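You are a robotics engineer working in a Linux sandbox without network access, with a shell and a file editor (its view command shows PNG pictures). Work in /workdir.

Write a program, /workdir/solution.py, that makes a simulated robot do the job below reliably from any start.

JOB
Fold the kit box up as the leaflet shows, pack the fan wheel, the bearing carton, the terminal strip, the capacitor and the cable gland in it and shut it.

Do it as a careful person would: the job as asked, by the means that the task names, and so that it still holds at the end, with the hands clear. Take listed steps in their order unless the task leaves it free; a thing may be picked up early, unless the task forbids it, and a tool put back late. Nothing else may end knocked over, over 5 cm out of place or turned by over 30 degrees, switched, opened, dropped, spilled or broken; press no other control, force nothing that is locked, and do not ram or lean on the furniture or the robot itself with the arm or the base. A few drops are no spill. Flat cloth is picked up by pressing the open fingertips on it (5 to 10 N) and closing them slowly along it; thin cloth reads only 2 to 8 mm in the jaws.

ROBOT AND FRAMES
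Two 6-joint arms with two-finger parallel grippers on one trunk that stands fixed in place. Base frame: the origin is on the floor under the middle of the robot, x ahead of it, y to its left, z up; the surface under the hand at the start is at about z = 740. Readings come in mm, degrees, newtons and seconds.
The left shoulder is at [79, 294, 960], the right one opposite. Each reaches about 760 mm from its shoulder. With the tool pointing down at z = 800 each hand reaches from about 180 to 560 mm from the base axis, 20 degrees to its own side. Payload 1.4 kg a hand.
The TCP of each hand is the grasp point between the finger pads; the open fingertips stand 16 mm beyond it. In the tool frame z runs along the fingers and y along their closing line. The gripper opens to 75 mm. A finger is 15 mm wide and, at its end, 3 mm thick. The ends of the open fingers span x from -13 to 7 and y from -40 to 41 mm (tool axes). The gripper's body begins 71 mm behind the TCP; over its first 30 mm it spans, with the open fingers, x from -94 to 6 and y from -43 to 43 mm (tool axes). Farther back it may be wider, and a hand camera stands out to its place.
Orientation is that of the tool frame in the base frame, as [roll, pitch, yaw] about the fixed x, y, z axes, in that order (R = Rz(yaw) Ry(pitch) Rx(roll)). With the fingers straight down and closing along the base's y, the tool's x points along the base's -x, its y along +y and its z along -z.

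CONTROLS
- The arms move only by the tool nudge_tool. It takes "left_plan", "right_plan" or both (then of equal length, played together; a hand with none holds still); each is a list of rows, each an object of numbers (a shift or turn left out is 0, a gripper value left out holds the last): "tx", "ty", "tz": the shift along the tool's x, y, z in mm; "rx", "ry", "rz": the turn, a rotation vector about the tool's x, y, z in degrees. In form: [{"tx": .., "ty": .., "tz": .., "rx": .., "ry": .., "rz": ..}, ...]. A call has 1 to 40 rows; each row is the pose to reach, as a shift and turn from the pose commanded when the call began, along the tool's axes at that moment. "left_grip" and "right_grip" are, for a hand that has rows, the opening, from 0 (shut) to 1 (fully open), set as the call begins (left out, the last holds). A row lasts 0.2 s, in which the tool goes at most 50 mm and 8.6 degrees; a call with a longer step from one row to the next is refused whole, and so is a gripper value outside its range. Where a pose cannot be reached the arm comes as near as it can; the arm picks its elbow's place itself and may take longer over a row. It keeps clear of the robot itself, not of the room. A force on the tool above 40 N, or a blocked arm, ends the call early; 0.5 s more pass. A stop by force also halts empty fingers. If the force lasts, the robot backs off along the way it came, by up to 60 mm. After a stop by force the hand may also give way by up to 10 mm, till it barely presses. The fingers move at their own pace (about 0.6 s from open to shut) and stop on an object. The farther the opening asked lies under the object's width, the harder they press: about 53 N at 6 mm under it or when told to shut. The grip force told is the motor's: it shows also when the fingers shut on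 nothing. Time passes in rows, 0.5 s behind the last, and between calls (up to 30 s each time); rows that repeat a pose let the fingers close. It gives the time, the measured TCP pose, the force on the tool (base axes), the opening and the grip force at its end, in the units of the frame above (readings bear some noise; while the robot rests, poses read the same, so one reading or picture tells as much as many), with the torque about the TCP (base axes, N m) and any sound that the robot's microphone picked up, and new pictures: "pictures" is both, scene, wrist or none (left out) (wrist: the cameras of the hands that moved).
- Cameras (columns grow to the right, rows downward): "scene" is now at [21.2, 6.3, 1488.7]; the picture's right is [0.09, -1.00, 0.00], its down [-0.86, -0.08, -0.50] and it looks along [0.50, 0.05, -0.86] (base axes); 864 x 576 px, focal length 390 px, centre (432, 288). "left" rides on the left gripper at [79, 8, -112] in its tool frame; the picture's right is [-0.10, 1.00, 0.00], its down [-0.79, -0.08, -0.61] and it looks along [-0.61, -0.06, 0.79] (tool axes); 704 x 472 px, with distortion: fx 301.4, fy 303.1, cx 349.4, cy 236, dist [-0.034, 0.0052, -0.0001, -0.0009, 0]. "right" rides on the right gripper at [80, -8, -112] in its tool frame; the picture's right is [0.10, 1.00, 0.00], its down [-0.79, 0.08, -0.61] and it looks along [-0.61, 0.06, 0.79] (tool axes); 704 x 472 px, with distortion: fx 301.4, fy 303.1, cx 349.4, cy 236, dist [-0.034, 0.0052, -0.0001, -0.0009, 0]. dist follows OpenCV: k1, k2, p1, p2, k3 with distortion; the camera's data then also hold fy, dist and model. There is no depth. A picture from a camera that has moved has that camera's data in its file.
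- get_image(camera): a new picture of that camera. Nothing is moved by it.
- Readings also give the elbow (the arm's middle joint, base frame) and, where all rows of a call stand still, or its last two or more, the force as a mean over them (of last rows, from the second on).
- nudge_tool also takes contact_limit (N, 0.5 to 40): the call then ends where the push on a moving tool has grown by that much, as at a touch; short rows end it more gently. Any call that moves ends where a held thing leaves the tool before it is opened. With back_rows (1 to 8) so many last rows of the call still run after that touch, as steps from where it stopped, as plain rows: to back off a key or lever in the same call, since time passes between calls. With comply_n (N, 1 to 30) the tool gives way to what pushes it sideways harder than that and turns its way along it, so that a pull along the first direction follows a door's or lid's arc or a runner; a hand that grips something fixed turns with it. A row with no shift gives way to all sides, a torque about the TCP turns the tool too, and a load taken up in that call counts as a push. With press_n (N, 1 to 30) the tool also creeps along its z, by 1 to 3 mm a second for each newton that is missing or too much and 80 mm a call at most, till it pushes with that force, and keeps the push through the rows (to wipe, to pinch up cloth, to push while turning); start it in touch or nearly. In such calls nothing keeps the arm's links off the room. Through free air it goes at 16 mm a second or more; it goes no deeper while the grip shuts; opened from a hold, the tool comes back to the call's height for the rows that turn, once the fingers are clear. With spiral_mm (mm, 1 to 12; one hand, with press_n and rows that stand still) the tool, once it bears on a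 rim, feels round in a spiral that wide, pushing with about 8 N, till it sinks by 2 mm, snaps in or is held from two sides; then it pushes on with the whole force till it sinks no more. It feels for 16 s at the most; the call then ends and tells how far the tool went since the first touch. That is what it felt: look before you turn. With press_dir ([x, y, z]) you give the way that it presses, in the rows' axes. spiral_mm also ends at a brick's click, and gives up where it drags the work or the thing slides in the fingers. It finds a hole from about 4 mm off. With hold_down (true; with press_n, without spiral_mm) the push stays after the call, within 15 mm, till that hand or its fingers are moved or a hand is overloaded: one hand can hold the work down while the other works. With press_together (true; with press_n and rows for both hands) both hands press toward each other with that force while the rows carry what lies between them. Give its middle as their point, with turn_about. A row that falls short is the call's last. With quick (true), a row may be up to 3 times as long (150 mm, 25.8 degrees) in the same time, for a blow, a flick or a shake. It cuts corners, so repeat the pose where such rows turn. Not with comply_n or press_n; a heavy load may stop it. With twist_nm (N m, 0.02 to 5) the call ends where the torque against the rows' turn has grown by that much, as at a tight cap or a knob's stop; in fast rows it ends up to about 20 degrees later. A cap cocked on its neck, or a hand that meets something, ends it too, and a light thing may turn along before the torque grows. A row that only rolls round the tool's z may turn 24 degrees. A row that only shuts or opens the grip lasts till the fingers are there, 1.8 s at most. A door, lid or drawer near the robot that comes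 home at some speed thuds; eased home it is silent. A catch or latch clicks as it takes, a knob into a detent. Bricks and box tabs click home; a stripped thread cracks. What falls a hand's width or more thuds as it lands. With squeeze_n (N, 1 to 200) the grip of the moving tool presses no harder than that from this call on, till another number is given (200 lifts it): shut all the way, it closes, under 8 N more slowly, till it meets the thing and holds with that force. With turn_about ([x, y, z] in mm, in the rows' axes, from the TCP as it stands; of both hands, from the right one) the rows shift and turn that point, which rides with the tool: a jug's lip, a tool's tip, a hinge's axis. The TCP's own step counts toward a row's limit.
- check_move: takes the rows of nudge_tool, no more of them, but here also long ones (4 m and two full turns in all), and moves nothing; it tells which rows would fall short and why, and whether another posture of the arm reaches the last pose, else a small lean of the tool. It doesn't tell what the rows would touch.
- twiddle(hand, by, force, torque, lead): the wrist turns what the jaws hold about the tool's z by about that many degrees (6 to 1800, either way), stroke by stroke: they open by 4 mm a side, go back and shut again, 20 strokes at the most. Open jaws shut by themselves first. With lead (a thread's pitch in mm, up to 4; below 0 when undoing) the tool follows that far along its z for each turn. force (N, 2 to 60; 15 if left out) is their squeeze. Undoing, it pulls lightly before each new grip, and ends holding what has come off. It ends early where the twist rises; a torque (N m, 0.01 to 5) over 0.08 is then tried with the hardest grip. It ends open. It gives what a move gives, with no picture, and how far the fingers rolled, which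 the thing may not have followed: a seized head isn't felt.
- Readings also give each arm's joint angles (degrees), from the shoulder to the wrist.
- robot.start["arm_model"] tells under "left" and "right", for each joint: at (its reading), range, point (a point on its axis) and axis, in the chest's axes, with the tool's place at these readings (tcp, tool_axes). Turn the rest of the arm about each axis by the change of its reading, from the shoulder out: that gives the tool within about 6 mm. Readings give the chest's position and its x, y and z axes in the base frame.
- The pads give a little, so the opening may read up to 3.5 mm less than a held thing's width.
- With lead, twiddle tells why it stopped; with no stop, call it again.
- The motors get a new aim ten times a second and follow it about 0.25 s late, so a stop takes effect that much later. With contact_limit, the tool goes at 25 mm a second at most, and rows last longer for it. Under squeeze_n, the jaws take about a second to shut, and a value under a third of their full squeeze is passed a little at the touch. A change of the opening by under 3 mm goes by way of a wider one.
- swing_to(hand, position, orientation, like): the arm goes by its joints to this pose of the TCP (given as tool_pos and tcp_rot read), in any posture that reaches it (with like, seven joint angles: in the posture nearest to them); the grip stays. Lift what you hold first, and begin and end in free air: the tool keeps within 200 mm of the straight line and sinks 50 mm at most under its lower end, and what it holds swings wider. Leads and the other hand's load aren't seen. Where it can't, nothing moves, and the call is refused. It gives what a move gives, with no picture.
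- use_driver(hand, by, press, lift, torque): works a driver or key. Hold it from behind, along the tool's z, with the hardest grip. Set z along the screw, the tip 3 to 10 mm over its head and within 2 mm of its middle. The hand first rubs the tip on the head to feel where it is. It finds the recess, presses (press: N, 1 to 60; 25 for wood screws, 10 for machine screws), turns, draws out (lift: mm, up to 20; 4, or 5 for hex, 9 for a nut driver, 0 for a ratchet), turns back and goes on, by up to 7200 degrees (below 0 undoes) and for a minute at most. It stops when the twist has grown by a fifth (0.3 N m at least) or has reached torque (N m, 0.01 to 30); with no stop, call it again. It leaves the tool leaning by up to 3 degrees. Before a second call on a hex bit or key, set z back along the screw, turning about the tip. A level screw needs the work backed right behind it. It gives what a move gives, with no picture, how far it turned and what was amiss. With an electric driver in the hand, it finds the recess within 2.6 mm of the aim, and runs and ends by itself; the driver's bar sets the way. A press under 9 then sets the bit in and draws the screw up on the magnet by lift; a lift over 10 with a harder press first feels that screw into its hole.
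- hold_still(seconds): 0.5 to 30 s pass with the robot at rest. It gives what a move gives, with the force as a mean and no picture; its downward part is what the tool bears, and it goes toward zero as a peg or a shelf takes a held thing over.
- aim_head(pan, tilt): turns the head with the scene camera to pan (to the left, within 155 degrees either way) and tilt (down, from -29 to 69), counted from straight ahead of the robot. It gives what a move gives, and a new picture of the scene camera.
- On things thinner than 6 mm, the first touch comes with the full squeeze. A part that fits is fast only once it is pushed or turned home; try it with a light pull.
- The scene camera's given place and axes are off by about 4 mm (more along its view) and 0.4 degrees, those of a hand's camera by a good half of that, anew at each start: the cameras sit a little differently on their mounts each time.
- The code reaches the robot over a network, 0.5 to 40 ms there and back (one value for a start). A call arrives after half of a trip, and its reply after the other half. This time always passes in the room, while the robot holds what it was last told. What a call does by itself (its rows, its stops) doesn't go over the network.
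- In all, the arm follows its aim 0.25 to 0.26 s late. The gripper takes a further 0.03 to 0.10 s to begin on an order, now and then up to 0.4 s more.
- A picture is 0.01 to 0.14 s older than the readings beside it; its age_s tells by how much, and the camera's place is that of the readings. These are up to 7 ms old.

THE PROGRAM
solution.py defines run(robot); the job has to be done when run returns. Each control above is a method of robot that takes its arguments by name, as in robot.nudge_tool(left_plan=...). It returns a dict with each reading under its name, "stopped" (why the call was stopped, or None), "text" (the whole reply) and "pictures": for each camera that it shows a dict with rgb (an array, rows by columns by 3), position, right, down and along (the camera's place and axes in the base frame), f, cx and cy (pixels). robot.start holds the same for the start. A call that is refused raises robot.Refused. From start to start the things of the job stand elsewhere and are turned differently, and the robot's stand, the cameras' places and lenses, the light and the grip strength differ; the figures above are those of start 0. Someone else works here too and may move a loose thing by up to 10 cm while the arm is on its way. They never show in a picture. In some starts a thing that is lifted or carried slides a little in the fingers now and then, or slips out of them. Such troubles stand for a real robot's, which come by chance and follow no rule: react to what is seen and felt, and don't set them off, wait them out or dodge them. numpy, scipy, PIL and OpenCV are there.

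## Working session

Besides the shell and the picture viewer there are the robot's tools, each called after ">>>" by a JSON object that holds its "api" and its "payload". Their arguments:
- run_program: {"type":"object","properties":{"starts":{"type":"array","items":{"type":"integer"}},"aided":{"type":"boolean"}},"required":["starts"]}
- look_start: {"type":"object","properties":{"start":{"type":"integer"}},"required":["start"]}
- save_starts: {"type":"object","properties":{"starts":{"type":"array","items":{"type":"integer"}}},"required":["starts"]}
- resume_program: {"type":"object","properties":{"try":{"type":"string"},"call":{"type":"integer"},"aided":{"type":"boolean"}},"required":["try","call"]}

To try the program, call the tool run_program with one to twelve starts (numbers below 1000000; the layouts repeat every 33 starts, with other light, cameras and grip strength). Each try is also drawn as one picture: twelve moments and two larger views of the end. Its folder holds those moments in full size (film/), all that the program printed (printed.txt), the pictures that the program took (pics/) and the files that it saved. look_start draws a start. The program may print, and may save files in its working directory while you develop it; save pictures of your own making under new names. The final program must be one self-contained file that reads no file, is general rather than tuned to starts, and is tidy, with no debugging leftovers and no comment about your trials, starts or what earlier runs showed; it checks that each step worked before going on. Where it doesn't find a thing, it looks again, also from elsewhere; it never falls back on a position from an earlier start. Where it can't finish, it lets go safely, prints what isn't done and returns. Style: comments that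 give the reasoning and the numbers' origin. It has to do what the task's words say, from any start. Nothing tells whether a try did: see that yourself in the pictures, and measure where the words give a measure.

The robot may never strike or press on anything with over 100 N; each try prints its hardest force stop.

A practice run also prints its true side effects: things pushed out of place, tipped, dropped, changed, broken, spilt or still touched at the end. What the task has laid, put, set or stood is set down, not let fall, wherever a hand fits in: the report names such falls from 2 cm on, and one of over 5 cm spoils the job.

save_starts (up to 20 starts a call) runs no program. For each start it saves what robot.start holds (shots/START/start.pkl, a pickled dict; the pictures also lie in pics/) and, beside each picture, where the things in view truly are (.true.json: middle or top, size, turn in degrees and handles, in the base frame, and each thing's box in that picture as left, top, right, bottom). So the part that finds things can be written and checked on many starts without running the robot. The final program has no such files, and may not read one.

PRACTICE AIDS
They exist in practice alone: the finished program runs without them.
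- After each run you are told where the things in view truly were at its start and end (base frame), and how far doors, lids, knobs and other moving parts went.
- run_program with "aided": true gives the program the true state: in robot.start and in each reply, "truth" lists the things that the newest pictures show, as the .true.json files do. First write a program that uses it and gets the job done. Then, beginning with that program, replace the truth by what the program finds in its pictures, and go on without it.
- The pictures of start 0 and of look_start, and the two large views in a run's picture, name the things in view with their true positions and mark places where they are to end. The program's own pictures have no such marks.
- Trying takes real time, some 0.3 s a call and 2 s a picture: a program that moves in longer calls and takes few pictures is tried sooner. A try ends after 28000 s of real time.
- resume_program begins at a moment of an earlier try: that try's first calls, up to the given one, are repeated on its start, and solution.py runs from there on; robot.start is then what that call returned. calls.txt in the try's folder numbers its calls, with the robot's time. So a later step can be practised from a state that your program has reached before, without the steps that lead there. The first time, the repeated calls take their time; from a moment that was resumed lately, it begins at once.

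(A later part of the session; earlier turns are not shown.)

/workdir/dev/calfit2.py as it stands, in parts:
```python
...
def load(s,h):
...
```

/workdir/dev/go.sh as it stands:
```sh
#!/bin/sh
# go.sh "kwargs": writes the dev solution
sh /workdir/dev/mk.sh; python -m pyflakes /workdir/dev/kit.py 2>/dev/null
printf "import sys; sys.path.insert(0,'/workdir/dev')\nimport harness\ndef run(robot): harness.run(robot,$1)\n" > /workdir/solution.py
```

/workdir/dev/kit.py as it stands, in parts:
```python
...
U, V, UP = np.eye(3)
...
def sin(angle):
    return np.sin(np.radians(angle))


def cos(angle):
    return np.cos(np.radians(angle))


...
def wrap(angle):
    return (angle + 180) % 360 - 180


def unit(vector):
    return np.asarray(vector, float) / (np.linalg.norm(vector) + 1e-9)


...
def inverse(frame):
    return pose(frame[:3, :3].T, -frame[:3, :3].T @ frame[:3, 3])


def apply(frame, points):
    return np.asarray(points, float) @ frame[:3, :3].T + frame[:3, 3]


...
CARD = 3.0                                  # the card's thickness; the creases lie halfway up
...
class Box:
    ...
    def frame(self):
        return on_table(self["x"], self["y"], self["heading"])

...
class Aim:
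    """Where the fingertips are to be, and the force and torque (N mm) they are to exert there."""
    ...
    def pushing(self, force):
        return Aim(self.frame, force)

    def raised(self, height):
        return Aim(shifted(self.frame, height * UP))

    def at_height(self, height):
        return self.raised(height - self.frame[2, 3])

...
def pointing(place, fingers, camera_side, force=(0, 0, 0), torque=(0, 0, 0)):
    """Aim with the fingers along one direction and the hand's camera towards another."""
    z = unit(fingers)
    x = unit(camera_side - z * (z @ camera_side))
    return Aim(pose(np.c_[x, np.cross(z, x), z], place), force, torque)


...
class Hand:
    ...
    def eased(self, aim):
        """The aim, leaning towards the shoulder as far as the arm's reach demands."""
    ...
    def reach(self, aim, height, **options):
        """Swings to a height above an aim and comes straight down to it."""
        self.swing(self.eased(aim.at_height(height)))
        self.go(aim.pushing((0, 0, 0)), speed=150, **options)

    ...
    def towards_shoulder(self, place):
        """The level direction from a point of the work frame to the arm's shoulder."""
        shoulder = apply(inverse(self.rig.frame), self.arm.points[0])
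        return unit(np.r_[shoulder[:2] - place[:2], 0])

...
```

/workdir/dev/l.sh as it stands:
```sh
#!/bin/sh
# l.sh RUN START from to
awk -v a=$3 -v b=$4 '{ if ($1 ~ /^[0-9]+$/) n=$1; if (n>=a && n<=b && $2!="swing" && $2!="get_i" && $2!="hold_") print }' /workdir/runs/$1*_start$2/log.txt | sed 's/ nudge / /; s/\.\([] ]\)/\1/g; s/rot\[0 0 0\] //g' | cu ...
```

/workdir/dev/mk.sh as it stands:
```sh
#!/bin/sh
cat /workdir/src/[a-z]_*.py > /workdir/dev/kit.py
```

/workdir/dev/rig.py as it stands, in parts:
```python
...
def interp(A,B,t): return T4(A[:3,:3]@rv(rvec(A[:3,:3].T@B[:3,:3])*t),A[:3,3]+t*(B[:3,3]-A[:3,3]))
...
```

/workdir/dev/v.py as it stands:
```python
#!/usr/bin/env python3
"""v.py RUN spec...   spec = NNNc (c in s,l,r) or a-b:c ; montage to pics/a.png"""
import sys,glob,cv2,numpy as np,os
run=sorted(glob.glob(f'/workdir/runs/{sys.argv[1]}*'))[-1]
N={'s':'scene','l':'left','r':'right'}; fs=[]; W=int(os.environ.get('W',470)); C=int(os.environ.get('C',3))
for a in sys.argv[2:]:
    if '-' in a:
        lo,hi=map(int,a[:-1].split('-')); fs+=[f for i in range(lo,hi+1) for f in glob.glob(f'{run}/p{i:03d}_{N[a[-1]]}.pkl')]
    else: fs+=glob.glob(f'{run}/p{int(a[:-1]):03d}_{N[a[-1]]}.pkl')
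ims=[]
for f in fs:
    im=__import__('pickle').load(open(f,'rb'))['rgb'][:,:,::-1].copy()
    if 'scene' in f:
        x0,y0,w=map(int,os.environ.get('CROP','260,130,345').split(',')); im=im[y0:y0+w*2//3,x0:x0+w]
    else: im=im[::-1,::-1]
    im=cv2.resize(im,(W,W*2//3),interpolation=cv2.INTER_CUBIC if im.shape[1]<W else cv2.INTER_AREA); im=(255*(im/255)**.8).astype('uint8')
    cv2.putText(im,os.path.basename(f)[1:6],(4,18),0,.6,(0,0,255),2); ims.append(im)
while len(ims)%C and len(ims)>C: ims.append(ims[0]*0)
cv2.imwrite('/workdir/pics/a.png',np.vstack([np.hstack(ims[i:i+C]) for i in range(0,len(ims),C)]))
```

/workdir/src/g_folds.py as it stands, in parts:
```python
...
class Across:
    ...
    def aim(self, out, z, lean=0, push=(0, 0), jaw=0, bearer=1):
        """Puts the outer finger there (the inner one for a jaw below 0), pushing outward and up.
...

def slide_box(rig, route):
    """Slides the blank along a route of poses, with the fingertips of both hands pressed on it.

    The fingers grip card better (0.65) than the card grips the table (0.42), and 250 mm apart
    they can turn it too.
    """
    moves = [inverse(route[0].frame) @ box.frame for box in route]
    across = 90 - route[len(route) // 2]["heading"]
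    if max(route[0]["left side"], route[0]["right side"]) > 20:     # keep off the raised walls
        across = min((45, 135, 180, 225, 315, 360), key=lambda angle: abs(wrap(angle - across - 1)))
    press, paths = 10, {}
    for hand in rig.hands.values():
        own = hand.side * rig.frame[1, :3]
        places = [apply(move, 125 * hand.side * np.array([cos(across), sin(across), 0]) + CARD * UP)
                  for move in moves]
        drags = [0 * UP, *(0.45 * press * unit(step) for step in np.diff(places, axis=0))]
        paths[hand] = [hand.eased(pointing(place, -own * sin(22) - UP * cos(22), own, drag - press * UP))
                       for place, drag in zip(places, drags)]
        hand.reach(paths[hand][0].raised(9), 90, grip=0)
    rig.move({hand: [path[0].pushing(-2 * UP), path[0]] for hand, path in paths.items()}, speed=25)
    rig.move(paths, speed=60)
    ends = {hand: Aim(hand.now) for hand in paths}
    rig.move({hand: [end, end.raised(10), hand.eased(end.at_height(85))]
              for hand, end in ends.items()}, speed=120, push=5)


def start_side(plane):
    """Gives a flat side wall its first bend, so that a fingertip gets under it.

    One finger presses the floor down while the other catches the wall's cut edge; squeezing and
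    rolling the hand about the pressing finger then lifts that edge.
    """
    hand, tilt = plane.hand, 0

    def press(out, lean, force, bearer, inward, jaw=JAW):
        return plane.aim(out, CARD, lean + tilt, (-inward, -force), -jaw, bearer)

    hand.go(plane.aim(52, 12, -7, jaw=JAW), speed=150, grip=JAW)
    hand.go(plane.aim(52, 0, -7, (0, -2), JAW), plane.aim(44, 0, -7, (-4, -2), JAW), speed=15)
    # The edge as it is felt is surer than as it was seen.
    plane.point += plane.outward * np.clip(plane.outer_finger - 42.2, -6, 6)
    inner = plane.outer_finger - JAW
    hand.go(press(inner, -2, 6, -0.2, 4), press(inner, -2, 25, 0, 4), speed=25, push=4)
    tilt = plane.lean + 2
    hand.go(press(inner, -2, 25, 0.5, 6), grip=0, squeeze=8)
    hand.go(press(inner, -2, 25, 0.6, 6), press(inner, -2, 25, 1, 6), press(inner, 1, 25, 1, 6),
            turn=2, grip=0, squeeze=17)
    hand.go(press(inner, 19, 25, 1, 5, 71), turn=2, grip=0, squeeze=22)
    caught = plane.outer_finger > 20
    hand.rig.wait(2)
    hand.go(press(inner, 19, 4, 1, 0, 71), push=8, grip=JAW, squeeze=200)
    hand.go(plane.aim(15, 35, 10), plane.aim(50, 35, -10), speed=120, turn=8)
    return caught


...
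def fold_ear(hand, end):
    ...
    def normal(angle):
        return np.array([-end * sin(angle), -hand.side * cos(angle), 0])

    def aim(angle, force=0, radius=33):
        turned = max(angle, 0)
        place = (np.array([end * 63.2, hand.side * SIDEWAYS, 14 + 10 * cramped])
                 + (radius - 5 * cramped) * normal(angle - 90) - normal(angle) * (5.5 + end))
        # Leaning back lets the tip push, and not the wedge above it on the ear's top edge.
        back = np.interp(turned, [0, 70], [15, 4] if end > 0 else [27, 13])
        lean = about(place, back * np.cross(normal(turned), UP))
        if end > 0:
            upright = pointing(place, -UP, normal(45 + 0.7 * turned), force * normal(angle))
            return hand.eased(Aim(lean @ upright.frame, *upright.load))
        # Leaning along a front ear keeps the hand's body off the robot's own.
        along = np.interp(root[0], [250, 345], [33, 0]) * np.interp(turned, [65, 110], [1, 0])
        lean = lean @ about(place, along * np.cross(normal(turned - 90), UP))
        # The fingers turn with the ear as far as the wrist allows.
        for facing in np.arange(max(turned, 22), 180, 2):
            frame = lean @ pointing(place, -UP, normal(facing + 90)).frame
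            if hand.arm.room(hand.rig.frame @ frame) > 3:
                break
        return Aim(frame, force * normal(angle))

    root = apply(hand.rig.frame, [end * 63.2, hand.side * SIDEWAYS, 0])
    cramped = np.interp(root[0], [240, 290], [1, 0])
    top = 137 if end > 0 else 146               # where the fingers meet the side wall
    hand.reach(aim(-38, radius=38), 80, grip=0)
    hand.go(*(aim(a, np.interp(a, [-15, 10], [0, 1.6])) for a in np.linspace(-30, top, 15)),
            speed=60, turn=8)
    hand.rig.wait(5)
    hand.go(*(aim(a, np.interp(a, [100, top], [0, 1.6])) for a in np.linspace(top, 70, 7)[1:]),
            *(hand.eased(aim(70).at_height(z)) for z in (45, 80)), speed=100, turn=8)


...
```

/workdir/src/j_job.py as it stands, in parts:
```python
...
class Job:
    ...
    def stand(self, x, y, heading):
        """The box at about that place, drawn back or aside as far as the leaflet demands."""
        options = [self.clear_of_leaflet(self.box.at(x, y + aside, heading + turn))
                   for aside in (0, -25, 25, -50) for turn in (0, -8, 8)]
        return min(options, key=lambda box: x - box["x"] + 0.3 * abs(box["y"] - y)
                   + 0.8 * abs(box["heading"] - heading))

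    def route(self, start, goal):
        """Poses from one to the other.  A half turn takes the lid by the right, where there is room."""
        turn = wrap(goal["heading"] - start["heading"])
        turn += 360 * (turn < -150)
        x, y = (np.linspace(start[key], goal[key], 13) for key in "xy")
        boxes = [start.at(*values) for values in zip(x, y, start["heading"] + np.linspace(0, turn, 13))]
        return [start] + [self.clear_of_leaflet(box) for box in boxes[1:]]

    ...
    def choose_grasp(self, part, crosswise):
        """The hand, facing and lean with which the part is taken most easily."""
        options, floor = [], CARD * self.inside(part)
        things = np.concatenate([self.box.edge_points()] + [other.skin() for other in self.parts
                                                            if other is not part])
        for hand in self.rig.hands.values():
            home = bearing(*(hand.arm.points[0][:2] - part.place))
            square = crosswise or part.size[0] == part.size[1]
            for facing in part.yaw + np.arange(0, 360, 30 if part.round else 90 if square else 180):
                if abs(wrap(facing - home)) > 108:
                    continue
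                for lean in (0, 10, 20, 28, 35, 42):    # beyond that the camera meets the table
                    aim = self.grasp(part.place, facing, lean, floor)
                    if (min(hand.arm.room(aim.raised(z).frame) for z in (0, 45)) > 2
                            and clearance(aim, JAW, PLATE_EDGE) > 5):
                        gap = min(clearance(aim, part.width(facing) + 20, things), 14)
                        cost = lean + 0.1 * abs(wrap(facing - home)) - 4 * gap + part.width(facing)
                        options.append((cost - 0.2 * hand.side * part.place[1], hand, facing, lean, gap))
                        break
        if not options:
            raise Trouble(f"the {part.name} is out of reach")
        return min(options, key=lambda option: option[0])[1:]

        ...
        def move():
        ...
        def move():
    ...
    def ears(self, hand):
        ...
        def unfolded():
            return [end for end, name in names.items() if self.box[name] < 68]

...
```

>>> {"api": "run_program", "payload": {"starts": [2,0,22,16,29], "aided": true}}

```text
start 2: the program ran to its end; ended at 424 s after 233 calls; force stops 0; side effects: none; picture: runs/080_start2/film.png
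truly, at the start (base frame, mm): kit box middle [417.0, -13.0, 741.0], turned -98.0 degrees; fan wheel middle [566.0, -423.0, 749.0], turned -169.0 degrees; kit box inside top [418.0, -13.0, 743.0], turned -98.0 degrees; bearing carton middle [265.0, 294.0, 748.0], turned 178.0 degrees; terminal strip middle [558.0, 206.0, 751.0], turned -131.0 degrees; capacitor middle [339.0, 214.0, 749.0], turned 88.0 degrees; cable gland middle [454.0, -399.0, 751.0], turned 80.0 degrees; kit box right front ear middle [307.0, -133.0, 741.0], turned to -0.0 degrees (shut 90.0, open 0.0); kit box left front ear middle [344.0, 132.0, 741.0], turned to -0.0 degrees (shut 90.0, open 0.0); kit box right side middle [398.0, -146.0, 741.0], turned to 0.0 degrees (shut 90.0, open 0.0); kit box front wall middle [328.0, -1.0, 741.0], turned to -0.0 degrees (shut 90.0, open 0.0); kit box wall top middle [303.0, 3.0, 741.0], turned to -0.0 degrees (shut 90.0, open 0.0); kit box inner wall middle [277.0, 6.0, 741.0], turned to -0.0 degrees (shut 90.0, open 0.0); kit box left side middle [435.0, 120.0, 741.0], turned to 0.0 degrees (shut 90.0, open 0.0); kit box right back ear middle [486.0, -158.0, 741.0], turned to 0.0 degrees (shut 90.0, open 0.0); kit box left back ear middle [523.0, 108.0, 741.0], turned to 0.0 degrees (shut 90.0, open 0.0)
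truly, at the end (base frame, mm): kit box middle [371.0, -25.0, 742.0], turned -173.0 degrees; fan wheel middle [566.0, -423.0, 749.0], turned -169.0 degrees; kit box inside top [371.0, -27.0, 743.0], turned -173.0 degrees; bearing carton middle [265.0, 294.0, 748.0], turned 178.0 degrees; terminal strip middle [472.0, 225.0, 751.0], turned 171.0 degrees; capacitor middle [337.0, 231.0, 749.0], turned 168.0 degrees; cable gland middle [454.0, -399.0, 751.0], turned 80.0 degrees; kit box lid flap middle [402.0, -276.0, 742.0], turned to 0.0 degrees (shut 90.0, open 0.0); kit box right lid wing middle [269.0, -215.0, 742.0], turned to 0.2 degrees (shut 90.0, open 0.0); kit box lid middle [392.0, -197.0, 741.0], turned to 0.0 degrees (shut 90.0, open 0.0); kit box inner wall middle [353.0, 114.0, 742.0], turned to 0.2 degrees (shut 90.0, open 0.0); kit box right back ear middle [286.0, -100.0, 770.0], turned to 89.4 degrees (shut 90.0, open 0.0); kit box left lid wing middle [515.0, -185.0, 742.0], turned to 0.2 degrees (shut 90.0, open 0.0)
truly, parts that move: kit box right front ear turns from 90 (shut) to 0 (open) degrees: -0 at the start, -27.9 to 146.3 on the way, 85 at the end; kit box left front ear turns from 90 (shut) to 0 (open) degrees: -0 at the start, -28.6 to 146.5 on the way, 85.7 at the end; kit box right side turns from 90 (shut) to 0 (open) degrees: 0 at the start, 0 to 146.6 on the way, 74.1 at the end; kit box front wall turns from 90 (shut) to 0 (open) degrees: -0 at the start, -0 to 0.1 on the way, -0 at the end; kit box wall top turns from 90 (shut) to 0 (open) degrees: -0 at the start, -0.2 to 0.2 on the way, -0.1 at the end; kit box inner wall turns from 90 (shut) to 0 (open) degrees: -0 at the start, -0 to 0.3 on the way, 0.2 at the end; kit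 box left side turns from 90 (shut) to 0 (open) degrees: 0 at the start, 0 to 146.8 on the way, 71.3 at the end; kit box right back ear turns from 90 (shut) to 0 (open) degrees: 0 at the start, -27.9 to 153.3 on the way, 89.4 at the end
setting the terminal strip aside: the terminal strip is not in the fingers; looking again
FAILED turn the front wall to the left hand @183 call 233 Trouble('moving the box did not work')
end (376,-16,-83) ls=74 lfe=87 lbe=91 rs=74 rfe=83 rbe=91

start 0: the program ran to its end; ended at 514 s after 294 calls; force stops 1, the hardest at 40 N; side effects: none; picture: runs/080_start0/film.png
truly, at the start (base frame, mm): kit box middle [486.0, -15.0, 741.0], turned 85.0 degrees; fan wheel middle [401.0, -261.0, 749.0], turned -123.0 degrees; kit box inside top [484.0, -15.0, 743.0], turned 85.0 degrees; bearing carton middle [472.0, 406.0, 748.0], turned 70.0 degrees; terminal strip middle [313.0, 348.0, 751.0], turned -77.0 degrees; capacitor middle [537.0, 262.0, 749.0], turned 109.0 degrees; cable gland middle [499.0, -220.0, 751.0], turned 36.0 degrees; kit box right lid wing middle [321.0, 123.0, 741.0], turned to 0.0 degrees (shut 90.0, open 0.0); kit box right back ear middle [409.0, 126.0, 741.0], turned to 0.0 degrees (shut 90.0, open 0.0); kit box left lid wing middle [301.0, -123.0, 741.0], turned to 0.0 degrees (shut 90.0, open 0.0); kit box lid flap middle [234.0, 6.0, 741.0], turned to -0.0 degrees (shut 90.0, open 0.0); kit box lid middle [313.0, 0.0, 741.0], turned to -0.0 degrees (shut 90.0, open 0.0); kit box right side middle [497.0, 119.0, 741.0], turned to 0.0 degrees (shut 90.0, open 0.0); kit box left back ear middle [387.0, -141.0, 741.0], turned to 0.0 degrees (shut 90.0, open 0.0); kit box back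 wall middle [397.0, -7.0, 741.0], turned to -0.0 degrees (shut 90.0, open 0.0); kit box left side middle [475.0, -148.0, 741.0], turned to 0.0 degrees (shut 90.0, open 0.0)
truly, at the end (base frame, mm): kit box middle [368.0, -11.0, 742.0], turned -171.0 degrees; fan wheel middle [411.0, -347.0, 749.0], turned -132.0 degrees; kit box inside top [368.0, -13.0, 743.0], turned -171.0 degrees; bearing carton middle [472.0, 406.0, 748.0], turned 70.0 degrees; terminal strip middle [313.0, 348.0, 751.0], turned -77.0 degrees; capacitor middle [537.0, 262.0, 749.0], turned 109.0 degrees; cable gland middle [471.0, -398.0, 751.0], turned 22.0 degrees; kit box lid flap middle [410.0, -260.0, 742.0], turned to 0.5 degrees (shut 90.0, open 0.0); kit box right lid wing middle [275.0, -205.0, 742.0], turned to 0.5 degrees (shut 90.0, open 0.0); kit box lid middle [397.0, -182.0, 741.0], turned to 0.0 degrees (shut 90.0, open 0.0); kit box inner wall middle [345.0, 128.0, 742.0], turned to 0.3 degrees (shut 90.0, open 0.0); kit box right back ear middle [286.0, -90.0, 770.0], turned to 87.5 degrees (shut 90.0, open 0.0); kit box wall top middle [349.0, 103.0, 742.0], turned to -0.3 degrees (shut 90.0, open 0.0)
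truly, parts that move: kit box right lid wing turns from 90 (shut) to 0 (open) degrees: 0 at the start, 0 to 0.6 on the way, 0.5 at the end; kit box right back ear turns from 90 (shut) to 0 (open) degrees: 0 at the start, -32.8 to 149.2 on the way, 87.5 at the end; kit box left lid wing turns from 90 (shut) to 0 (open) degrees: 0 at the start, 0 to 0.6 on the way, 0.5 at the end; kit box lid flap turns from 90 (shut) to 0 (open) degrees: -0 at the start, -0 to 0.7 on the way, 0.5 at the end; kit box lid turns from 90 (shut) to 0 (open) degrees: -0 at the start, -0.1 to 0.1 on the way, 0 at the end; kit box right side turns from 90 (shut) to 0 (open) degrees: 0 at the start, 0 to 147.8 on the way, 72.8 at the end; kit box left back ear turns from 90 (shut) to 0 (open) degrees: 0 at the start, -14.6 to 154.8 on the way, 89.8 at the end; kit box back wall turns from 90 (shut) to 0 (open) degrees: -0 at the start, -0.1 to 0.2 on the way, -0 at the end
moving the box: stopped in row 3 (left hand): the force on the tool passed its limit at 40 N (the readings are from after the stop); the commanded pose is now the measured one; looking again
folding the right ears: right hand out of reach, approached as far as the arm can; looking again
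FAILED turn the front wall to the left hand @244 call 294 Trouble('moving the box did not work')
end (373,-13,-81) ls=70 lfe=84 lbe=93 rs=74 rfe=70 rbe=90

start 22: the program ran to its end; ended at 373 s after 189 calls; force stops 0; side effects: none; picture: runs/080_start22/film.png
truly, at the start (base frame, mm): kit box middle [357.0, -150.0, 741.0], turned -100.0 degrees; fan wheel middle [432.0, -461.0, 749.0], turned -139.0 degrees; kit box inside top [359.0, -150.0, 743.0], turned -100.0 degrees; bearing carton middle [468.0, 291.0, 748.0], turned -92.0 degrees; terminal strip middle [496.0, 214.0, 751.0], turned -76.0 degrees; capacitor middle [239.0, 185.0, 749.0], turned -16.0 degrees; cable gland middle [335.0, -437.0, 751.0], turned -87.0 degrees; kit box right side middle [333.0, -282.0, 741.0], turned to 0.0 degrees (shut 90.0, open 0.0); kit box right back ear middle [421.0, -298.0, 741.0], turned to 0.0 degrees (shut 90.0, open 0.0); kit box right lid wing middle [508.0, -303.0, 741.0], turned to 0.0 degrees (shut 90.0, open 0.0); kit box right front ear middle [243.0, -266.0, 741.0], turned to -0.0 degrees (shut 90.0, open 0.0); kit box back wall middle [445.0, -166.0, 741.0], turned to -0.0 degrees (shut 90.0, open 0.0); kit box lid middle [528.0, -181.0, 741.0], turned to -0.0 degrees (shut 90.0, open 0.0); kit box front wall middle [269.0, -134.0, 741.0], turned to -0.0 degrees (shut 90.0, open 0.0); kit box wall top middle [244.0, -130.0, 741.0], turned to -0.0 degrees (shut 90.0, open 0.0); kit box inner wall middle [219.0, -125.0, 741.0], turned to -0.0 degrees (shut 90.0, open 0.0)
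truly, at the end (base frame, mm): kit box middle [317.0, -85.0, 741.0], turned -95.0 degrees; fan wheel middle [432.0, -461.0, 749.0], turned -139.0 degrees; kit box inside top [318.0, -85.0, 743.0], turned -95.0 degrees; bearing carton middle [468.0, 291.0, 748.0], turned -92.0 degrees; terminal strip middle [496.0, 214.0, 751.0], turned -76.0 degrees; capacitor middle [467.0, 387.0, 749.0], turned 104.0 degrees; cable gland middle [335.0, -437.0, 751.0], turned -87.0 degrees; kit box right side middle [307.0, -198.0, 764.0], turned to 84.6 degrees (shut 90.0, open 0.0); kit box right back ear middle [395.0, -209.0, 764.0], turned to -7.3 degrees (shut 90.0, open 0.0); kit box right front ear middle [216.0, -194.0, 764.0], turned to -7.3 degrees (shut 90.0, open 0.0); kit box right lid wing middle [482.0, -223.0, 742.0], turned to 0.1 degrees (shut 90.0, open 0.0)
truly, parts that move: kit box right side turns from 90 (shut) to 0 (open) degrees: 0 at the start, 0 to 143 on the way, 84.6 at the end; kit box right back ear turns from 90 (shut) to 0 (open) degrees: 0 at the start, -19.5 to 0.2 on the way, -7.3 at the end; kit box right lid wing turns from 90 (shut) to 0 (open) degrees: 0 at the start, 0 to 0.1 on the way, 0.1 at the end; kit box right front ear turns from 90 (shut) to 0 (open) degrees: -0 at the start, -19.6 to 0.2 on the way, -7.3 at the end; kit box back wall turns from 90 (shut) to 0 (open) degrees: -0 at the start, -0 to 0.2 on the way, 0 at the end; kit box lid turns from 90 (shut) to 0 (open) degrees: -0 at the start, -0.1 to -0 on the way, 0 at the end; kit box front wall turns from 90 (shut) to 0 (open) degrees: -0 at the start, -0 to 0.2 on the way, 0 at the end; kit box wall top turns from 90 (shut) to 0 (open) degrees: -0 at the start, -0.1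 to 0.1 on the way, 0.1 at the end
setting the capacitor aside: left hand out of reach, approached as far as the arm can; looking again
FAILED fold in the left ears @135 call 189 Trouble('folding the left ears did not work')
end (306,-81,-5) ls=81 lfe=65 lbe=102 rs=86 rfe=-7 rbe=-8

start 16: the program ran to its end; ended at 461 s after 254 calls; force stops 0; side effects: none; picture: runs/080_start16/film.png
truly, at the start (base frame, mm): kit box middle [389.0, -42.0, 741.0], turned -58.0 degrees; fan wheel middle [427.0, -410.0, 749.0], turned -172.0 degrees; kit box inside top [390.0, -41.0, 743.0], turned -58.0 degrees; bearing carton middle [673.0, 128.0, 748.0], turned 24.0 degrees; terminal strip middle [412.0, 289.0, 751.0], turned -120.0 degrees; capacitor middle [619.0, 247.0, 749.0], turned 125.0 degrees; cable gland middle [487.0, -226.0, 751.0], turned -60.0 degrees; kit box right front ear middle [381.0, -204.0, 741.0], turned to -0.0 degrees (shut 90.0, open 0.0); kit box wall top middle [291.0, -103.0, 741.0], turned to -0.0 degrees (shut 90.0, open 0.0); kit box front wall middle [313.0, -89.0, 741.0], turned to -0.0 degrees (shut 90.0, open 0.0); kit box inner wall middle [269.0, -116.0, 741.0], turned to -0.0 degrees (shut 90.0, open 0.0); kit box right side middle [459.0, -156.0, 741.0], turned to 0.0 degrees (shut 90.0, open 0.0); kit box right back ear middle [535.0, -109.0, 741.0], turned to 0.0 degrees (shut 90.0, open 0.0); kit box back wall middle [465.0, 5.0, 741.0], turned to -0.0 degrees (shut 90.0, open 0.0); kit box left front ear middle [240.0, 23.0, 741.0], turned to -0.0 degrees (shut 90.0, open 0.0); kit box left side middle [318.0, 72.0, 741.0], turned to 0.0 degrees (shut 90.0, open 0.0)
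truly, at the end (base frame, mm): kit box middle [371.0, -21.0, 742.0], turned -174.0 degrees; fan wheel middle [427.0, -410.0, 749.0], turned -172.0 degrees; kit box inside top [371.0, -23.0, 743.0], turned -174.0 degrees; bearing carton middle [453.0, 454.0, 748.0], turned 24.0 degrees; terminal strip middle [412.0, 289.0, 751.0], turned -120.0 degrees; capacitor middle [468.0, 359.0, 749.0], turned -170.0 degrees; cable gland middle [481.0, -332.0, 751.0], turned -64.0 degrees; kit box lid flap middle [399.0, -272.0, 742.0], turned to 0.0 degrees (shut 90.0, open 0.0); kit box right lid wing middle [267.0, -210.0, 742.0], turned to 0.2 degrees (shut 90.0, open 0.0); kit box lid middle [390.0, -193.0, 741.0], turned to 0.0 degrees (shut 90.0, open 0.0); kit box inner wall middle [355.0, 119.0, 742.0], turned to 0.2 degrees (shut 90.0, open 0.0); kit box left lid wing middle [513.0, -182.0, 742.0], turned to 0.2 degrees (shut 90.0, open 0.0); kit box right back ear middle [285.0, -95.0, 770.0], turned to 88.5 degrees (shut 90.0, open 0.0); kit box wall top middle [358.0, 94.0, 742.0], turned to -0.2 degrees (shut 90.0, open 0.0)
truly, parts that move: kit box right front ear turns from 90 (shut) to 0 (open) degrees: -0 at the start, -26.8 to 146.2 on the way, 85.1 at the end; kit box wall top turns from 90 (shut) to 0 (open) degrees: -0 at the start, -0.2 to 0.3 on the way, -0.2 at the end; kit box front wall turns from 90 (shut) to 0 (open) degrees: -0 at the start, -0.1 to 0.1 on the way, -0 at the end; kit box inner wall turns from 90 (shut) to 0 (open) degrees: -0 at the start, -0 to 0.3 on the way, 0.2 at the end; kit box right side turns from 90 (shut) to 0 (open) degrees: 0 at the start, 0 to 145.7 on the way, 74.7 at the end; kit box right back ear turns from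 90 (shut) to 0 (open) degrees: 0 at the start, -26.8 to 151.7 on the way, 88.5 at the end; kit box back wall turns from 90 (shut) to 0 (open) degrees: -0 at the start, -0.1 to 0.2 on the way, -0 at the end; kit box left front ear turns from 90 (shut) to 0 (open) degrees: -0 at the start, -24.2 to 146.6 on the way, 85.4 at the end
setting the capacitor aside: the capacitor is not in the fingers; looking again
FAILED turn the front wall to the left hand @204 call 254 Trouble('moving the box did not work')
end (373,-15,-84) ls=72 lfe=86 lbe=90 rs=75 rfe=86 rbe=88

start 29: the program ran to its end; ended at 343 s after 210 calls; force stops 0; side effects: none; picture: runs/080_start29/film.png
truly, at the start (base frame, mm): kit box middle [472.0, 4.0, 741.0], turned -67.0 degrees; fan wheel middle [605.0, -213.0, 749.0], turned -41.0 degrees; kit box inside top [473.0, 5.0, 743.0], turned -67.0 degrees; bearing carton middle [563.0, 271.0, 748.0], turned -74.0 degrees; terminal strip middle [450.0, 233.0, 751.0], turned 74.0 degrees; capacitor middle [635.0, 277.0, 749.0], turned -20.0 degrees; cable gland middle [582.0, -288.0, 751.0], turned -49.0 degrees; kit box right front ear middle [439.0, -155.0, 741.0], turned to -0.0 degrees (shut 90.0, open 0.0)
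truly, at the end (base frame, mm): kit box middle [368.0, -67.0, 741.0], turned -85.0 degrees; fan wheel middle [466.0, -411.0, 749.0], turned -55.0 degrees; kit box inside top [370.0, -67.0, 743.0], turned -85.0 degrees; bearing carton middle [455.0, 420.0, 748.0], turned -72.0 degrees; terminal strip middle [450.0, 233.0, 751.0], turned 74.0 degrees; capacitor middle [478.0, 326.0, 749.0], turned 4.0 degrees; cable gland middle [472.0, -334.0, 751.0], turned -52.0 degrees; kit box right front ear middle [288.0, -194.0, 764.0], turned to -14.0 degrees (shut 90.0, open 0.0); kit box right side middle [378.0, -179.0, 764.0], turned to 86.8 degrees (shut 90.0, open 0.0); kit box right back ear middle [466.0, -178.0, 764.0], turned to -14.0 degrees (shut 90.0, open 0.0)
truly, parts that move: kit box right front ear turns from 90 (shut) to 0 (open) degrees: -0 at the start, -30.3 to 0.1 on the way, -14 at the end; kit box left side turns from 90 (shut) to 0 (open) degrees: 0 at the start, 0 to 147 on the way, 70.7 at the end; kit box left back ear turns from 90 (shut) to 0 (open) degrees: 0 at the start, -29.4 to 0.3 on the way, -13.6 at the end; kit box left front ear turns from 90 (shut) to 0 (open) degrees: -0 at the start, -29.5 to 129 on the way, 70.8 at the end; kit box left lid wing turns from 90 (shut) to 0 (open) degrees: 0 at the start, 0 to 0 on the way, 0 at the end; kit box front wall turns from 90 (shut) to 0 (open) degrees: -0 at the start, -0 to 0.1 on the way, -0 at the end; kit box wall top turns from 90 (shut) to 0 (open) degrees: -0 at the start, -0 to -0 on the way, -0 at the end; kit box inner wall turns from 90 (shut) to 0 (open) degrees: -0 at the start, -0 to -0 on the way, -0 at the end
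folding the left ears: left hand out of reach, approached as far as the arm can; looking again
folding the left ears: left hand out of reach, approached as far as the arm can; looking again
folding the left ears: left hand out of reach, approached as far as the arm can; looking again
FAILED fold in the left ears @159 call 210 Trouble('folding the left ears did not work')
end (374,-59,5) ls=72 lfe=69 lbe=-15 rs=88 rfe=10 rbe=-16
```

```bash
cd /workdir; awk '/^== 183/,0' runs/080_start2/log.txt | grep -E "OBS|slide_box:109[2-9]" | cut -c1-210 | head -9; echo; grep -E "^==|OBS" runs/080_start2/log.txt | sed -n '14,28p' | cut -c1-130; for s in 0 22 29; do echo S$s; grep -E "STOP|out of reach" runs/080_start$s/log.txt | cut -c1-330; done; grep -E "^==|OBS" runs/080_start22/log.txt | tail -5 | cut -c1-130
```

```text
190 nudge slide_box:1092 |l aim[80 83 85] got[79.6 85.3 80. ] rot[0 0 0] F[0 1 0] jaw0.0 |r aim[-88 -104 85] got[-87.8 -106.5 84.5] rot[0 0 0] F[0 0 1] jaw0.0
  OBS (375,-17,-79) ls=74 lfe=87 lbe=91 rs=74 rfe=84 rbe=90 ag0.86  ERR x+5 y+10 h-0
200 nudge slide_box:1092 |l aim[-130 7 85] got[-129.4 5.2 83.1] rot[0 0 0] F[-1 -1 1] jaw0.0 |r aim[122 -15 85] got[124.2 -18.9 82.7] rot[0 0 0] F[-1 -1 0] jaw0.0
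  OBS (375,-16,-82) ls=74 lfe=87 lbe=91 rs=73 rfe=83 rbe=90 ag0.87  ERR x+5 y+10 h+0
210 nudge slide_box:1092 |l aim[-130 2 85] got[-131.2 -1.5 81.4] rot[0 0 0] F[0 1 0] jaw0.0 |r aim[124 -12 85] got[124.2 -14.9 80.8] rot[0 0 0] F[-1 -1 1] jaw0.0
  OBS (375,-16,-82) ls=74 lfe=87 lbe=92 rs=73 rfe=83 rbe=90 ag0.85  ERR x+5 y+10 h-0
220 nudge slide_box:1092 |l aim[-130 1 85] got[-129.9 -1.6 83.1] rot[0 0 0] F[0 -1 1] jaw0.0 |r aim[125 -9 85] got[125.8 -10. 81.3] rot[0 0 0] F[0 -1 0] jaw0.0
  OBS (376,-16,-83) ls=74 lfe=88 lbe=92 rs=73 rfe=84 rbe=91 ag0.86  ERR x+5 y+10 h+0
230 nudge slide_box:1092 |l aim[-128 0 85] got[-127.6 -3. 81.3] rot[-1 0 0] F[0 0 1] jaw0.0 |r aim[125 -11 85] got[125.1 -10.3 83.4] rot[0 0 0] F[-1 1 0] jaw0.0

  OBS (380,-6,-2) ls=89 lfe=-12 lbe=-14 ag0.95  ERR x+6 y+10 h+0
== 123 fold up the right side
  OBS (380,-6,-2) ls=89 lfe=-12 lbe=-14 rs=87 rfe=-12 rbe=-14 ag0.90  ERR x+5 y+10 h+0
== 147 fold in the left ears
  OBS (380,-6,-2) ls=85 lfe=82 lbe=92 rs=87 rfe=-12 rbe=-14 ag0.94  ERR x+5 y+10 h+0
== 165 fold in the right ears
  OBS (380,-6,-2) ls=85 lfe=82 lbe=92 rs=83 rfe=81 rbe=92 ag0.97  ERR x+5 y+10 h+0 rfe-4
== 183 straighten the left side
== 183 straighten the right side
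== 183 turn the front wall to the left hand
  OBS (375,-17,-79) ls=74 lfe=87 lbe=91 rs=74 rfe=84 rbe=90 ag0.86  ERR x+5 y+10 h-0
  OBS (375,-16,-82) ls=74 lfe=87 lbe=91 rs=73 rfe=83 rbe=90 ag0.87  ERR x+5 y+10 h+0
  OBS (375,-16,-82) ls=74 lfe=87 lbe=92 rs=73 rfe=83 rbe=90 ag0.85  ERR x+5 y+10 h-0
  OBS (376,-16,-83) ls=74 lfe=88 lbe=92 rs=73 rfe=84 rbe=91 ag0.86  ERR x+5 y+10 h+0
  OBS (376,-16,-83) ls=74 lfe=87 lbe=91 rs=74 rfe=83 rbe=91 ag0.86  ERR x+5 y+9 h+0
S0
81 nudge slide_box:1088 |l aim[-83 -94 12] got[-80.4 -93.9 22.3] rot[0 1 0] F[-1 0 0] jaw0.1 STOP stopped in row 3 (left hand): the force on the tool passed its limit at 40 N (the readings are from after the stop); the commanded pose is now the measured one
199 nudge fold_ear:1190 |r aim[-38 -89 14] got[-47.1 -85.8 15.2] rot[-1 0 19] F[1 -1 0] jaw0.3 right hand out of reach, approached as far as the arm can: row 22 (row 22: the arm would meet the other arm; short by 4.0 mm and 7.0 degrees)
205 nudge let_go:1538 |l aim[-7 89 96] got[-46.7 123.1 42. ] rot[10 10 1] F[0 0 1] jaw53.7 left hand out of reach, approached as far as the arm can: row 3 (row 3: the arm would meet the other arm; short by 16.0 mm and 0.0 degrees)
S22
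60 nudge take:1653 |l aim[223 188 748] got[225. 187.5 754.9] rot[0 0 0] F[0 0 0] jaw75.2 left hand out of reach, approached as far as the arm can: row 4 (row 4: the arm would meet the robot's body; short by 6.0 mm and 0.0 degrees)
S29
165 nudge fold_ear:1190 |l aim[-38 89 14] got[-52. 83. 15.9] rot[1 0 -30] F[1 0 0] jaw0.0 left hand out of reach, approached as far as the arm can: row 21 (row 21: the arm would meet the other arm; short by 2.0 mm and 4.0 degrees)
182 nudge fold_ear:1190 |l aim[-38 89 14] got[-50.7 82.9 16.3] rot[0 -1 -30] F[2 -2 -1] jaw0.2 left hand out of reach, approached as far as the arm can: row 21 (row 21: the arm would meet the other arm; short by 2.0 mm and 4.0 degrees)
199 nudge fold_ear:1190 |l aim[-38 89 14] got[-50.2 83.5 16.4] rot[1 -1 -30] F[0 0 -1] jaw0.0 left hand out of reach, approached as far as the arm can: row 21 (row 21: the arm would meet the other arm; short by 3.0 mm and 4.0 degrees)
  OBS (303,-64,-4) ls=88 lfe=-12 lbe=-16 rs=86 rfe=-7 rbe=-8 ag0.91  ERR x-10 y+4 h-0
== 135 fold in the left ears
  OBS (300,-74,-3) ls=88 lfe=2 rs=86 rfe=-7 rbe=-9 ag0.94  ERR x-11 y+3 h-0
  OBS (297,-79,-1) ls=88 lfe=3 lbe=29 rs=86 rfe=-7 rbe=-8 ag0.95  ERR x-11 y+3 h+1
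  OBS (306,-81,-5) ls=81 lfe=65 lbe=102 rs=86 rfe=-7 rbe=-8 ag0.96  ERR x-11 y+4 h+0
```

```bash
cd /workdir; sh dev/l.sh 080 2 183 191 230; sh dev/l.sh 080 0 76 84 230; sh dev/l.sh 080 22 137 152 150;  W=560 C=2 CROP=250,150,650,450 python dev/v.py 080_start2 182s 193s 2>&1 | tail -1; ls runs/080_start2/p1[89]*
```

```text
  OBS (380,-6,-2) ls=85 lfe=82 lbe=92 rs=83 rfe=81 rbe=92 ag0.97  ERR x+5 y+10 h+0 rfe-4
   took 18 calls 74s cpu 3s
== 183 straighten the left side
   took 0 calls 0s cpu 0s
== 183 straighten the right side
   took 0 calls 0s cpu 0s
== 183 turn the front wall to the left hand
185 slide_box:1088 |l aim[-88 88 12] got[-85.4 86.8 13.1] F[0 0 0] jaw0.0
187 slide_box:1088 |r aim[88 -88 12] got[86.4 -87.8 14.9] F[-1 0 0] jaw0.0
188 slide_box:1089 |l aim[-88 88 3] got[-90.7 91.1 4 ] rot[1 1 0] F[-1 0 -8] jaw0.0 |r aim[88 -88 3] got[84.2 -90.9 3.6] rot[-1 1 0] F[-1 -1 -9] jaw0.0
189 slide_box:1090 |l aim[80 82 3] got[79.8 82.9 2.8] F[6 -3 -10] jaw0.0 |r aim[-91 -101 3] got[-87.8 -103.8 4.3] rot[-1 0 0] F[-3 2 -10] jaw0.0
190 slide_box:1092 |l aim[80 83 85] got[79.6 85.3 80 ] F[0 1 0] jaw0.0 |r aim[-88 -104 85] got[-87.8 -106.5 84.5] F[0 0 1] jaw0.0
76 set_down:1664 |r aim[474 -401 745] got[472.9 -400.8 743.6] F[0 0 0] jaw47.5
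77 set_down:1665 |r aim[474 -401 820] got[472.1 -399.4 817.4] rot[0 1 0] F[2 0 1] jaw47.5
  OBS (490,-16,175)  ag0.97  ERR x+4 y-1 h+0
   took 22 calls 65s cpu 15s
== 79 lay the blank straight
81 slide_box:1088 |l aim[-83 -94 12] got[-80.4 -93.9 22.3] rot[0 1 0] F[-1 0 0] jaw0.1 STOP stopped in row 3 (left hand): the force on the tool passed its limit at 40 N (the readings are from after the stop); the commanded pose is
83 let_go:1533 |l aim[-80 -94 22] got[-80.7 -93.8 24.1] F[-1 0 0] jaw13.8
84 let_go:1538 |l aim[-79 -111 64] got[-76.7 -110.6 58.4] rot[0 -1 0] F[0 -1 0] jaw13.8
137 hold_down:1066 |r aim[0 -66 12] got[2.1 -65.3 13.4] rot[0 -1 0] F[1 0 -1] jaw39.9
138 hold_down:1067 |r aim[0 -66 3] got[-6.2 -69.5 2.1] rot[-1 1 0] F[0 -1 -18] jaw40.1
140 fold_ear:1189 |l aim[-87 136 22] got[-82.4 132.4 25.4] F[0 -1 0] jaw0.1
141 fold_ear:1190 |l aim[-42 92 22] got[-72.5 118.5 32.3] rot[6 7 -1] F[7 -3 -4] jaw0.1
143 fold_ear:1193 |l aim[-77 86 80] got[-76 89 77.1] rot[1 -1 1] F[0 0 1] jaw0.1
145 fold_ear:1189 |l aim[89 140 14] got[89.6 139.6 16.7] F[-1 0 -1] jaw0.1
146 fold_ear:1190 |l aim[43 84 14] got[78.8 109.1 20.1] rot[4 -6 1] F[-7 -4 -2] jaw0.1
148 fold_ear:1193 |l aim[81 83 80] got[82.5 86.9 76.2] rot[1 0 0] F[1 0 0] jaw0.1
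149 fold_ears:1201 |r aim[0 -66 3] got[0.5 -66.6 4.9] rot[-1 0 0] F[1 2 -3] jaw39.7
150 fold_ears:1201 |r aim[0 -66 95] got[0.4 -67.6 93.1] rot[-1 0 0] F[-2 -1 0] jaw39.9
ValueError: too many values to unpack (expected 3)
runs/080_start2/p183_scene.pkl
runs/080_start2/p193_scene.pkl
```

```bash
cd /workdir; python - <<'E'
p='src/g_folds.py'; s=open(p).read()
s=s.replace('''14 + 10 * cramped])
                 + (radius - 5 * cramped) * normal(angle - 90) - normal(angle) * (5.5 + end))''','''14]) + radius * normal(angle - 90)
                 - normal(angle) * (5.5 + end))''')
s=s.replace('''    cramped = np.interp(root[0], [240, 290], [1, 0])
''','')
s=s.replace('''keeps the hand's body off the robot's own.
        along = np.interp(root[0], [250, 345], [33, 0]) * np.interp(turned, [65, 110], [1, 0])''','''keeps the hand off the robot's body, and then off the other hand.
        along = np.interp(turned, [55, 100], [np.interp(root[0], [250, 345], [33, 0]), 16])''')
a=s.index('def slide_box'); b=s.index('def start_side')
s=s[:a]+'''def slide_box(rig, route):
    """Slides the blank along a route of poses, with the fingertips of both hands pressed on it.

    The fingers grip card better (0.65) than the card grips the table (0.42), and 250 mm apart
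    they can turn it too.
    """
    moves = [inverse(route[0].frame) @ box.frame for box in route]
    across = 90 - route[len(route) // 2]["heading"]
    if max(route[0]["left side"], route[0]["right side"]) > 20:     # keep off the raised walls
        across = min((20, 160, 200, 340), key=lambda angle: abs(wrap(angle - across - 1)))
    press, paths = 10, {}
    for hand in rig.hands.values():
        spot = 125 * hand.side * np.array([cos(across), sin(across), 0]) + CARD * UP
        places = [apply(move, spot) for move in moves]
        drags = [0 * UP, *(0.5 * press * unit(step) for step in np.diff(places, axis=0))]
        paths[hand] = [hand.eased(pointing(place, -0.3 * hand.towards_shoulder(place) - UP,
                                           hand.side * rig.frame[1, :3], drag - press * UP))
                       for place, drag in zip(places, drags)]
        hand.reach(paths[hand][0].raised(9), 90, grip=0)
    rig.move({hand: [path[0].pushing(-2 * UP), path[0]] for hand, path in paths.items()}, speed=25)
    rig.move(paths, speed=60)
    # The soft arms trail by about 4 mm for each newton that is missing.
    for _ in range(3):
        trail = {hand: (hand.aim.frame - hand.now)[:3, 3] * [1, 1, 0] for hand in paths}
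        if max(map(np.linalg.norm, trail.values())) < 5:
            break
        rig.move({hand: [hand.aim.pushing(hand.aim.load[0] + trail[hand] / 4)] for hand in paths})
    ends = {hand: Aim(hand.now) for hand in paths}
    rig.move({hand: [end, end.raised(10), hand.eased(end.at_height(85))]
              for hand, end in ends.items()}, speed=120, push=5)


'''+s[b:]
open(p,'w').write(s)
p='src/j_job.py'; s=open(p).read()
s=s.replace('''for aside in (0, -25, 25, -50) for turn in (0, -8, 8)]
        return min(options, key=lambda box: x - box["x"] + 0.3 * abs(box["y"] - y)
                   + 0.8 * abs(box["heading"] - heading))''','''for aside in range(-140, 61, 20) for turn in (0, -8, 8)]
        return min(options, key=lambda box: x - box["x"] + 3 * max(330 - box["x"], 0)
                   + 0.5 * abs(box["y"] - y) + 1.5 * abs(box["heading"] - heading))''')
s=s.replace('PLATE_EDGE) > 5','PLATE_EDGE) > 15')
s=s.replace('self.box[name] < 68','self.box[name] < 64')
open(p,'w').write(s)
E
sed -i 's/^    out=\[\]$/    out=[str([round(job.stand(*SIDES_AT)[k]) for k in POSE])]/' dev/full.py
sh dev/mk.sh; for s in 22 29; do python dev/full.py 080 $s > /tmp/f$s.txt 2>&1 & done; wait; cat /tmp/f{22,29}.txt | cut -c1-200;  sh dev/go.sh "resume=('080_start2',183),film=('bend the','roll the','raise the','wing','the flap','shut the')"; sed -n 1,30p dev/v.py
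```

```text
folding the left side: the left hand cannot reach; looking again
raising the lid: the right hand cannot reach; looking again
folding the left wing: the left hand cannot reach; looking again
packing the bearing carton: the left hand cannot reach; looking again
packing the bearing carton: the left hand cannot reach; looking again
packing the bearing carton: the left hand cannot reach; looking again
packing the bearing carton: the left hand cannot reach; looking again
packing the bearing carton: the left hand cannot reach; looking again
packing the capacitor: the capacitor is out of reach; looking again
packing the capacitor: the capacitor is out of reach; looking again
packing the capacitor: the capacitor is out of reach; looking again
packing the capacitor: the capacitor is out of reach; looking again
packing the capacitor: the capacitor is out of reach; looking again
22 [330, -145, -8]
make room the capacitor is out of reach
  fold in the left ears: 2l2@fold_ear1198 x164 
  fold in the right ears: 3r5@fold_ear1195 x148 
  turn the front wall to the left hand: 39r2@slide_box1090 x164 
  fold in the left wing: 0l3@fold_wing1365 x280 
  fold the flap: -6r3@fold_flap1378 x247 
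  pack the bearing carton: -29l2@set_down1665 x356 packing the bearing carton did not work
pack the capacitor packing the capacitor did not work
29 [370, -5, 0]
#!/usr/bin/env python3
"""v.py RUN spec...   spec = NNNc (c in s,l,r) or a-b:c ; montage to pics/a.png"""
import sys,glob,cv2,numpy as np,os
run=sorted(glob.glob(f'/workdir/runs/{sys.argv[1]}*'))[-1]
N={'s':'scene','l':'left','r':'right'}; fs=[]; W=int(os.environ.get('W',470)); C=int(os.environ.get('C',3))
for a in sys.argv[2:]:
    if '-' in a:
        lo,hi=map(int,a[:-1].split('-')); fs+=[f for i in range(lo,hi+1) for f in glob.glob(f'{run}/p{i:03d}_{N[a[-1]]}.pkl')]
    else: fs+=glob.glob(f'{run}/p{int(a[:-1]):03d}_{N[a[-1]]}.pkl')
ims=[]
for f in fs:
    im=__import__('pickle').load(open(f,'rb'))['rgb'][:,:,::-1].copy()
    if 'scene' in f:
        x0,y0,w=map(int,os.environ.get('CROP','260,130,345').split(',')); im=im[y0:y0+w*2//3,x0:x0+w]
    else: im=im[::-1,::-1]
    im=cv2.resize(im,(W,W*2//3),interpolation=cv2.INTER_CUBIC if im.shape[1]<W else cv2.INTER_AREA); im=(255*(im/255)**.8).astype('uint8')
    cv2.putText(im,os.path.basename(f)[1:6],(4,18),0,.6,(0,0,255),2); ims.append(im)
while len(ims)%C and len(ims)>C: ims.append(ims[0]*0)
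cv2.imwrite('/workdir/pics/a.png',np.vstack([np.hstack(ims[i:i+C]) for i in range(0,len(ims),C)]))
```

>>> {"api": "resume_program", "payload": {"try": "080_start2", "call": 183, "aided": true}}

```text
start 2: the program ran to its end; ended at 479 s after 105 calls; force stops 2, the hardest at 40 N; side effects: none; picture: runs/081_start2/film.png
truly, at the start (base frame, mm): kit box middle [417.0, -13.0, 741.0], turned -98.0 degrees; fan wheel middle [566.0, -423.0, 749.0], turned -169.0 degrees; kit box inside top [418.0, -13.0, 743.0], turned -98.0 degrees; bearing carton middle [265.0, 294.0, 748.0], turned 178.0 degrees; terminal strip middle [558.0, 206.0, 751.0], turned -131.0 degrees; capacitor middle [339.0, 214.0, 749.0], turned 88.0 degrees; cable gland middle [454.0, -399.0, 751.0], turned 80.0 degrees; kit box right front ear middle [307.0, -133.0, 741.0], turned to -0.0 degrees (shut 90.0, open 0.0); kit box left front ear middle [344.0, 132.0, 741.0], turned to -0.0 degrees (shut 90.0, open 0.0); kit box right side middle [398.0, -146.0, 741.0], turned to 0.0 degrees (shut 90.0, open 0.0); kit box front wall middle [328.0, -1.0, 741.0], turned to -0.0 degrees (shut 90.0, open 0.0); kit box wall top middle [303.0, 3.0, 741.0], turned to -0.0 degrees (shut 90.0, open 0.0); kit box inner wall middle [277.0, 6.0, 741.0], turned to -0.0 degrees (shut 90.0, open 0.0); kit box left side middle [435.0, 120.0, 741.0], turned to 0.0 degrees (shut 90.0, open 0.0); kit box right back ear middle [486.0, -158.0, 741.0], turned to 0.0 degrees (shut 90.0, open 0.0); kit box left back ear middle [523.0, 108.0, 741.0], turned to 0.0 degrees (shut 90.0, open 0.0)
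truly, at the end (base frame, mm): kit box middle [297.0, 86.0, 742.0], turned -167.0 degrees; fan wheel middle [566.0, -423.0, 749.0], turned -169.0 degrees; kit box inside top [298.0, 85.0, 743.0], turned -167.0 degrees; bearing carton middle [265.0, 294.0, 748.0], turned 178.0 degrees; terminal strip middle [472.0, 224.0, 751.0], turned 171.0 degrees; capacitor middle [315.0, 273.0, 749.0], turned -167.0 degrees; cable gland middle [454.0, -399.0, 751.0], turned 80.0 degrees; kit box inner wall middle [266.0, 222.0, 752.0], turned to 0.2 degrees (shut 90.0, open 0.0); kit box wall top middle [272.0, 198.0, 748.0], turned to 1.0 degrees (shut 90.0, open 0.0); kit box left front ear middle [367.0, 170.0, 768.0], turned to 84.4 degrees (shut 90.0, open 0.0); kit box front wall middle [277.0, 173.0, 745.0], turned to 8.2 degrees (shut 90.0, open 0.0); kit box lid flap middle [355.0, -160.0, 742.0], turned to 0.2 degrees (shut 90.0, open 0.0); kit box right front ear middle [201.0, 131.0, 765.0], turned to 85.2 degrees (shut 90.0, open 0.0); kit box left side middle [409.0, 112.0, 764.0], turned to 82.5 degrees (shut 90.0, open 0.0)
truly, parts that move: kit box right front ear turns from 90 (shut) to 0 (open) degrees: -0 at the start, -28 to 147.1 on the way, 85.2 at the end; kit box left front ear turns from 90 (shut) to 0 (open) degrees: -0 at the start, -27.9 to 145.9 on the way, 84.4 at the end; kit box right side turns from 90 (shut) to 0 (open) degrees: 0 at the start, 0 to 146.7 on the way, 87.4 at the end; kit box front wall turns from 90 (shut) to 0 (open) degrees: -0 at the start, -0.3 to 35.1 on the way, 8.2 at the end; kit box wall top turns from 90 (shut) to 0 (open) degrees: -0 at the start, -0.4 to 1.1 on the way, 1 at the end; kit box inner wall turns from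 90 (shut) to 0 (open) degrees: -0 at the start, -0 to 1 on the way, 0.2 at the end; kit box left side turns from 90 (shut) to 0 (open) degrees: 0 at the start, 0 to 146.7 on the way, 82.5 at the end; kit box right back ear turns from 90 (shut) to 0 (open) degrees: 0 at the start, -27.9 to 154.5 on the way, 89.9 at the end
moving the box: stopped in row 6 (left hand): the force on the tool passed its limit at 40 N (the readings are from after the stop); the commanded pose is now the measured one; looking again
moving the box: stopped in row 6 (left hand): the force on the tool passed its limit at 40 N (the readings are from after the stop); the commanded pose is now the measured one; looking again
bending the front wall: right hand out of reach, approached as far as the arm can; looking again
bending the front wall: right hand out of reach, approached as far as the arm can; looking again
bending the front wall: stopped in row 3 (right hand): the arm was blocked (arm near the robot's body); the commanded pose is now the measured one; looking again
FAILED bend the front wall @244 call 288 Trouble('bending the front wall did not work')
end (302,96,-77) fw=8 ls=85 lfe=84 lbe=88 rs=83 rfe=85 rbe=90
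```

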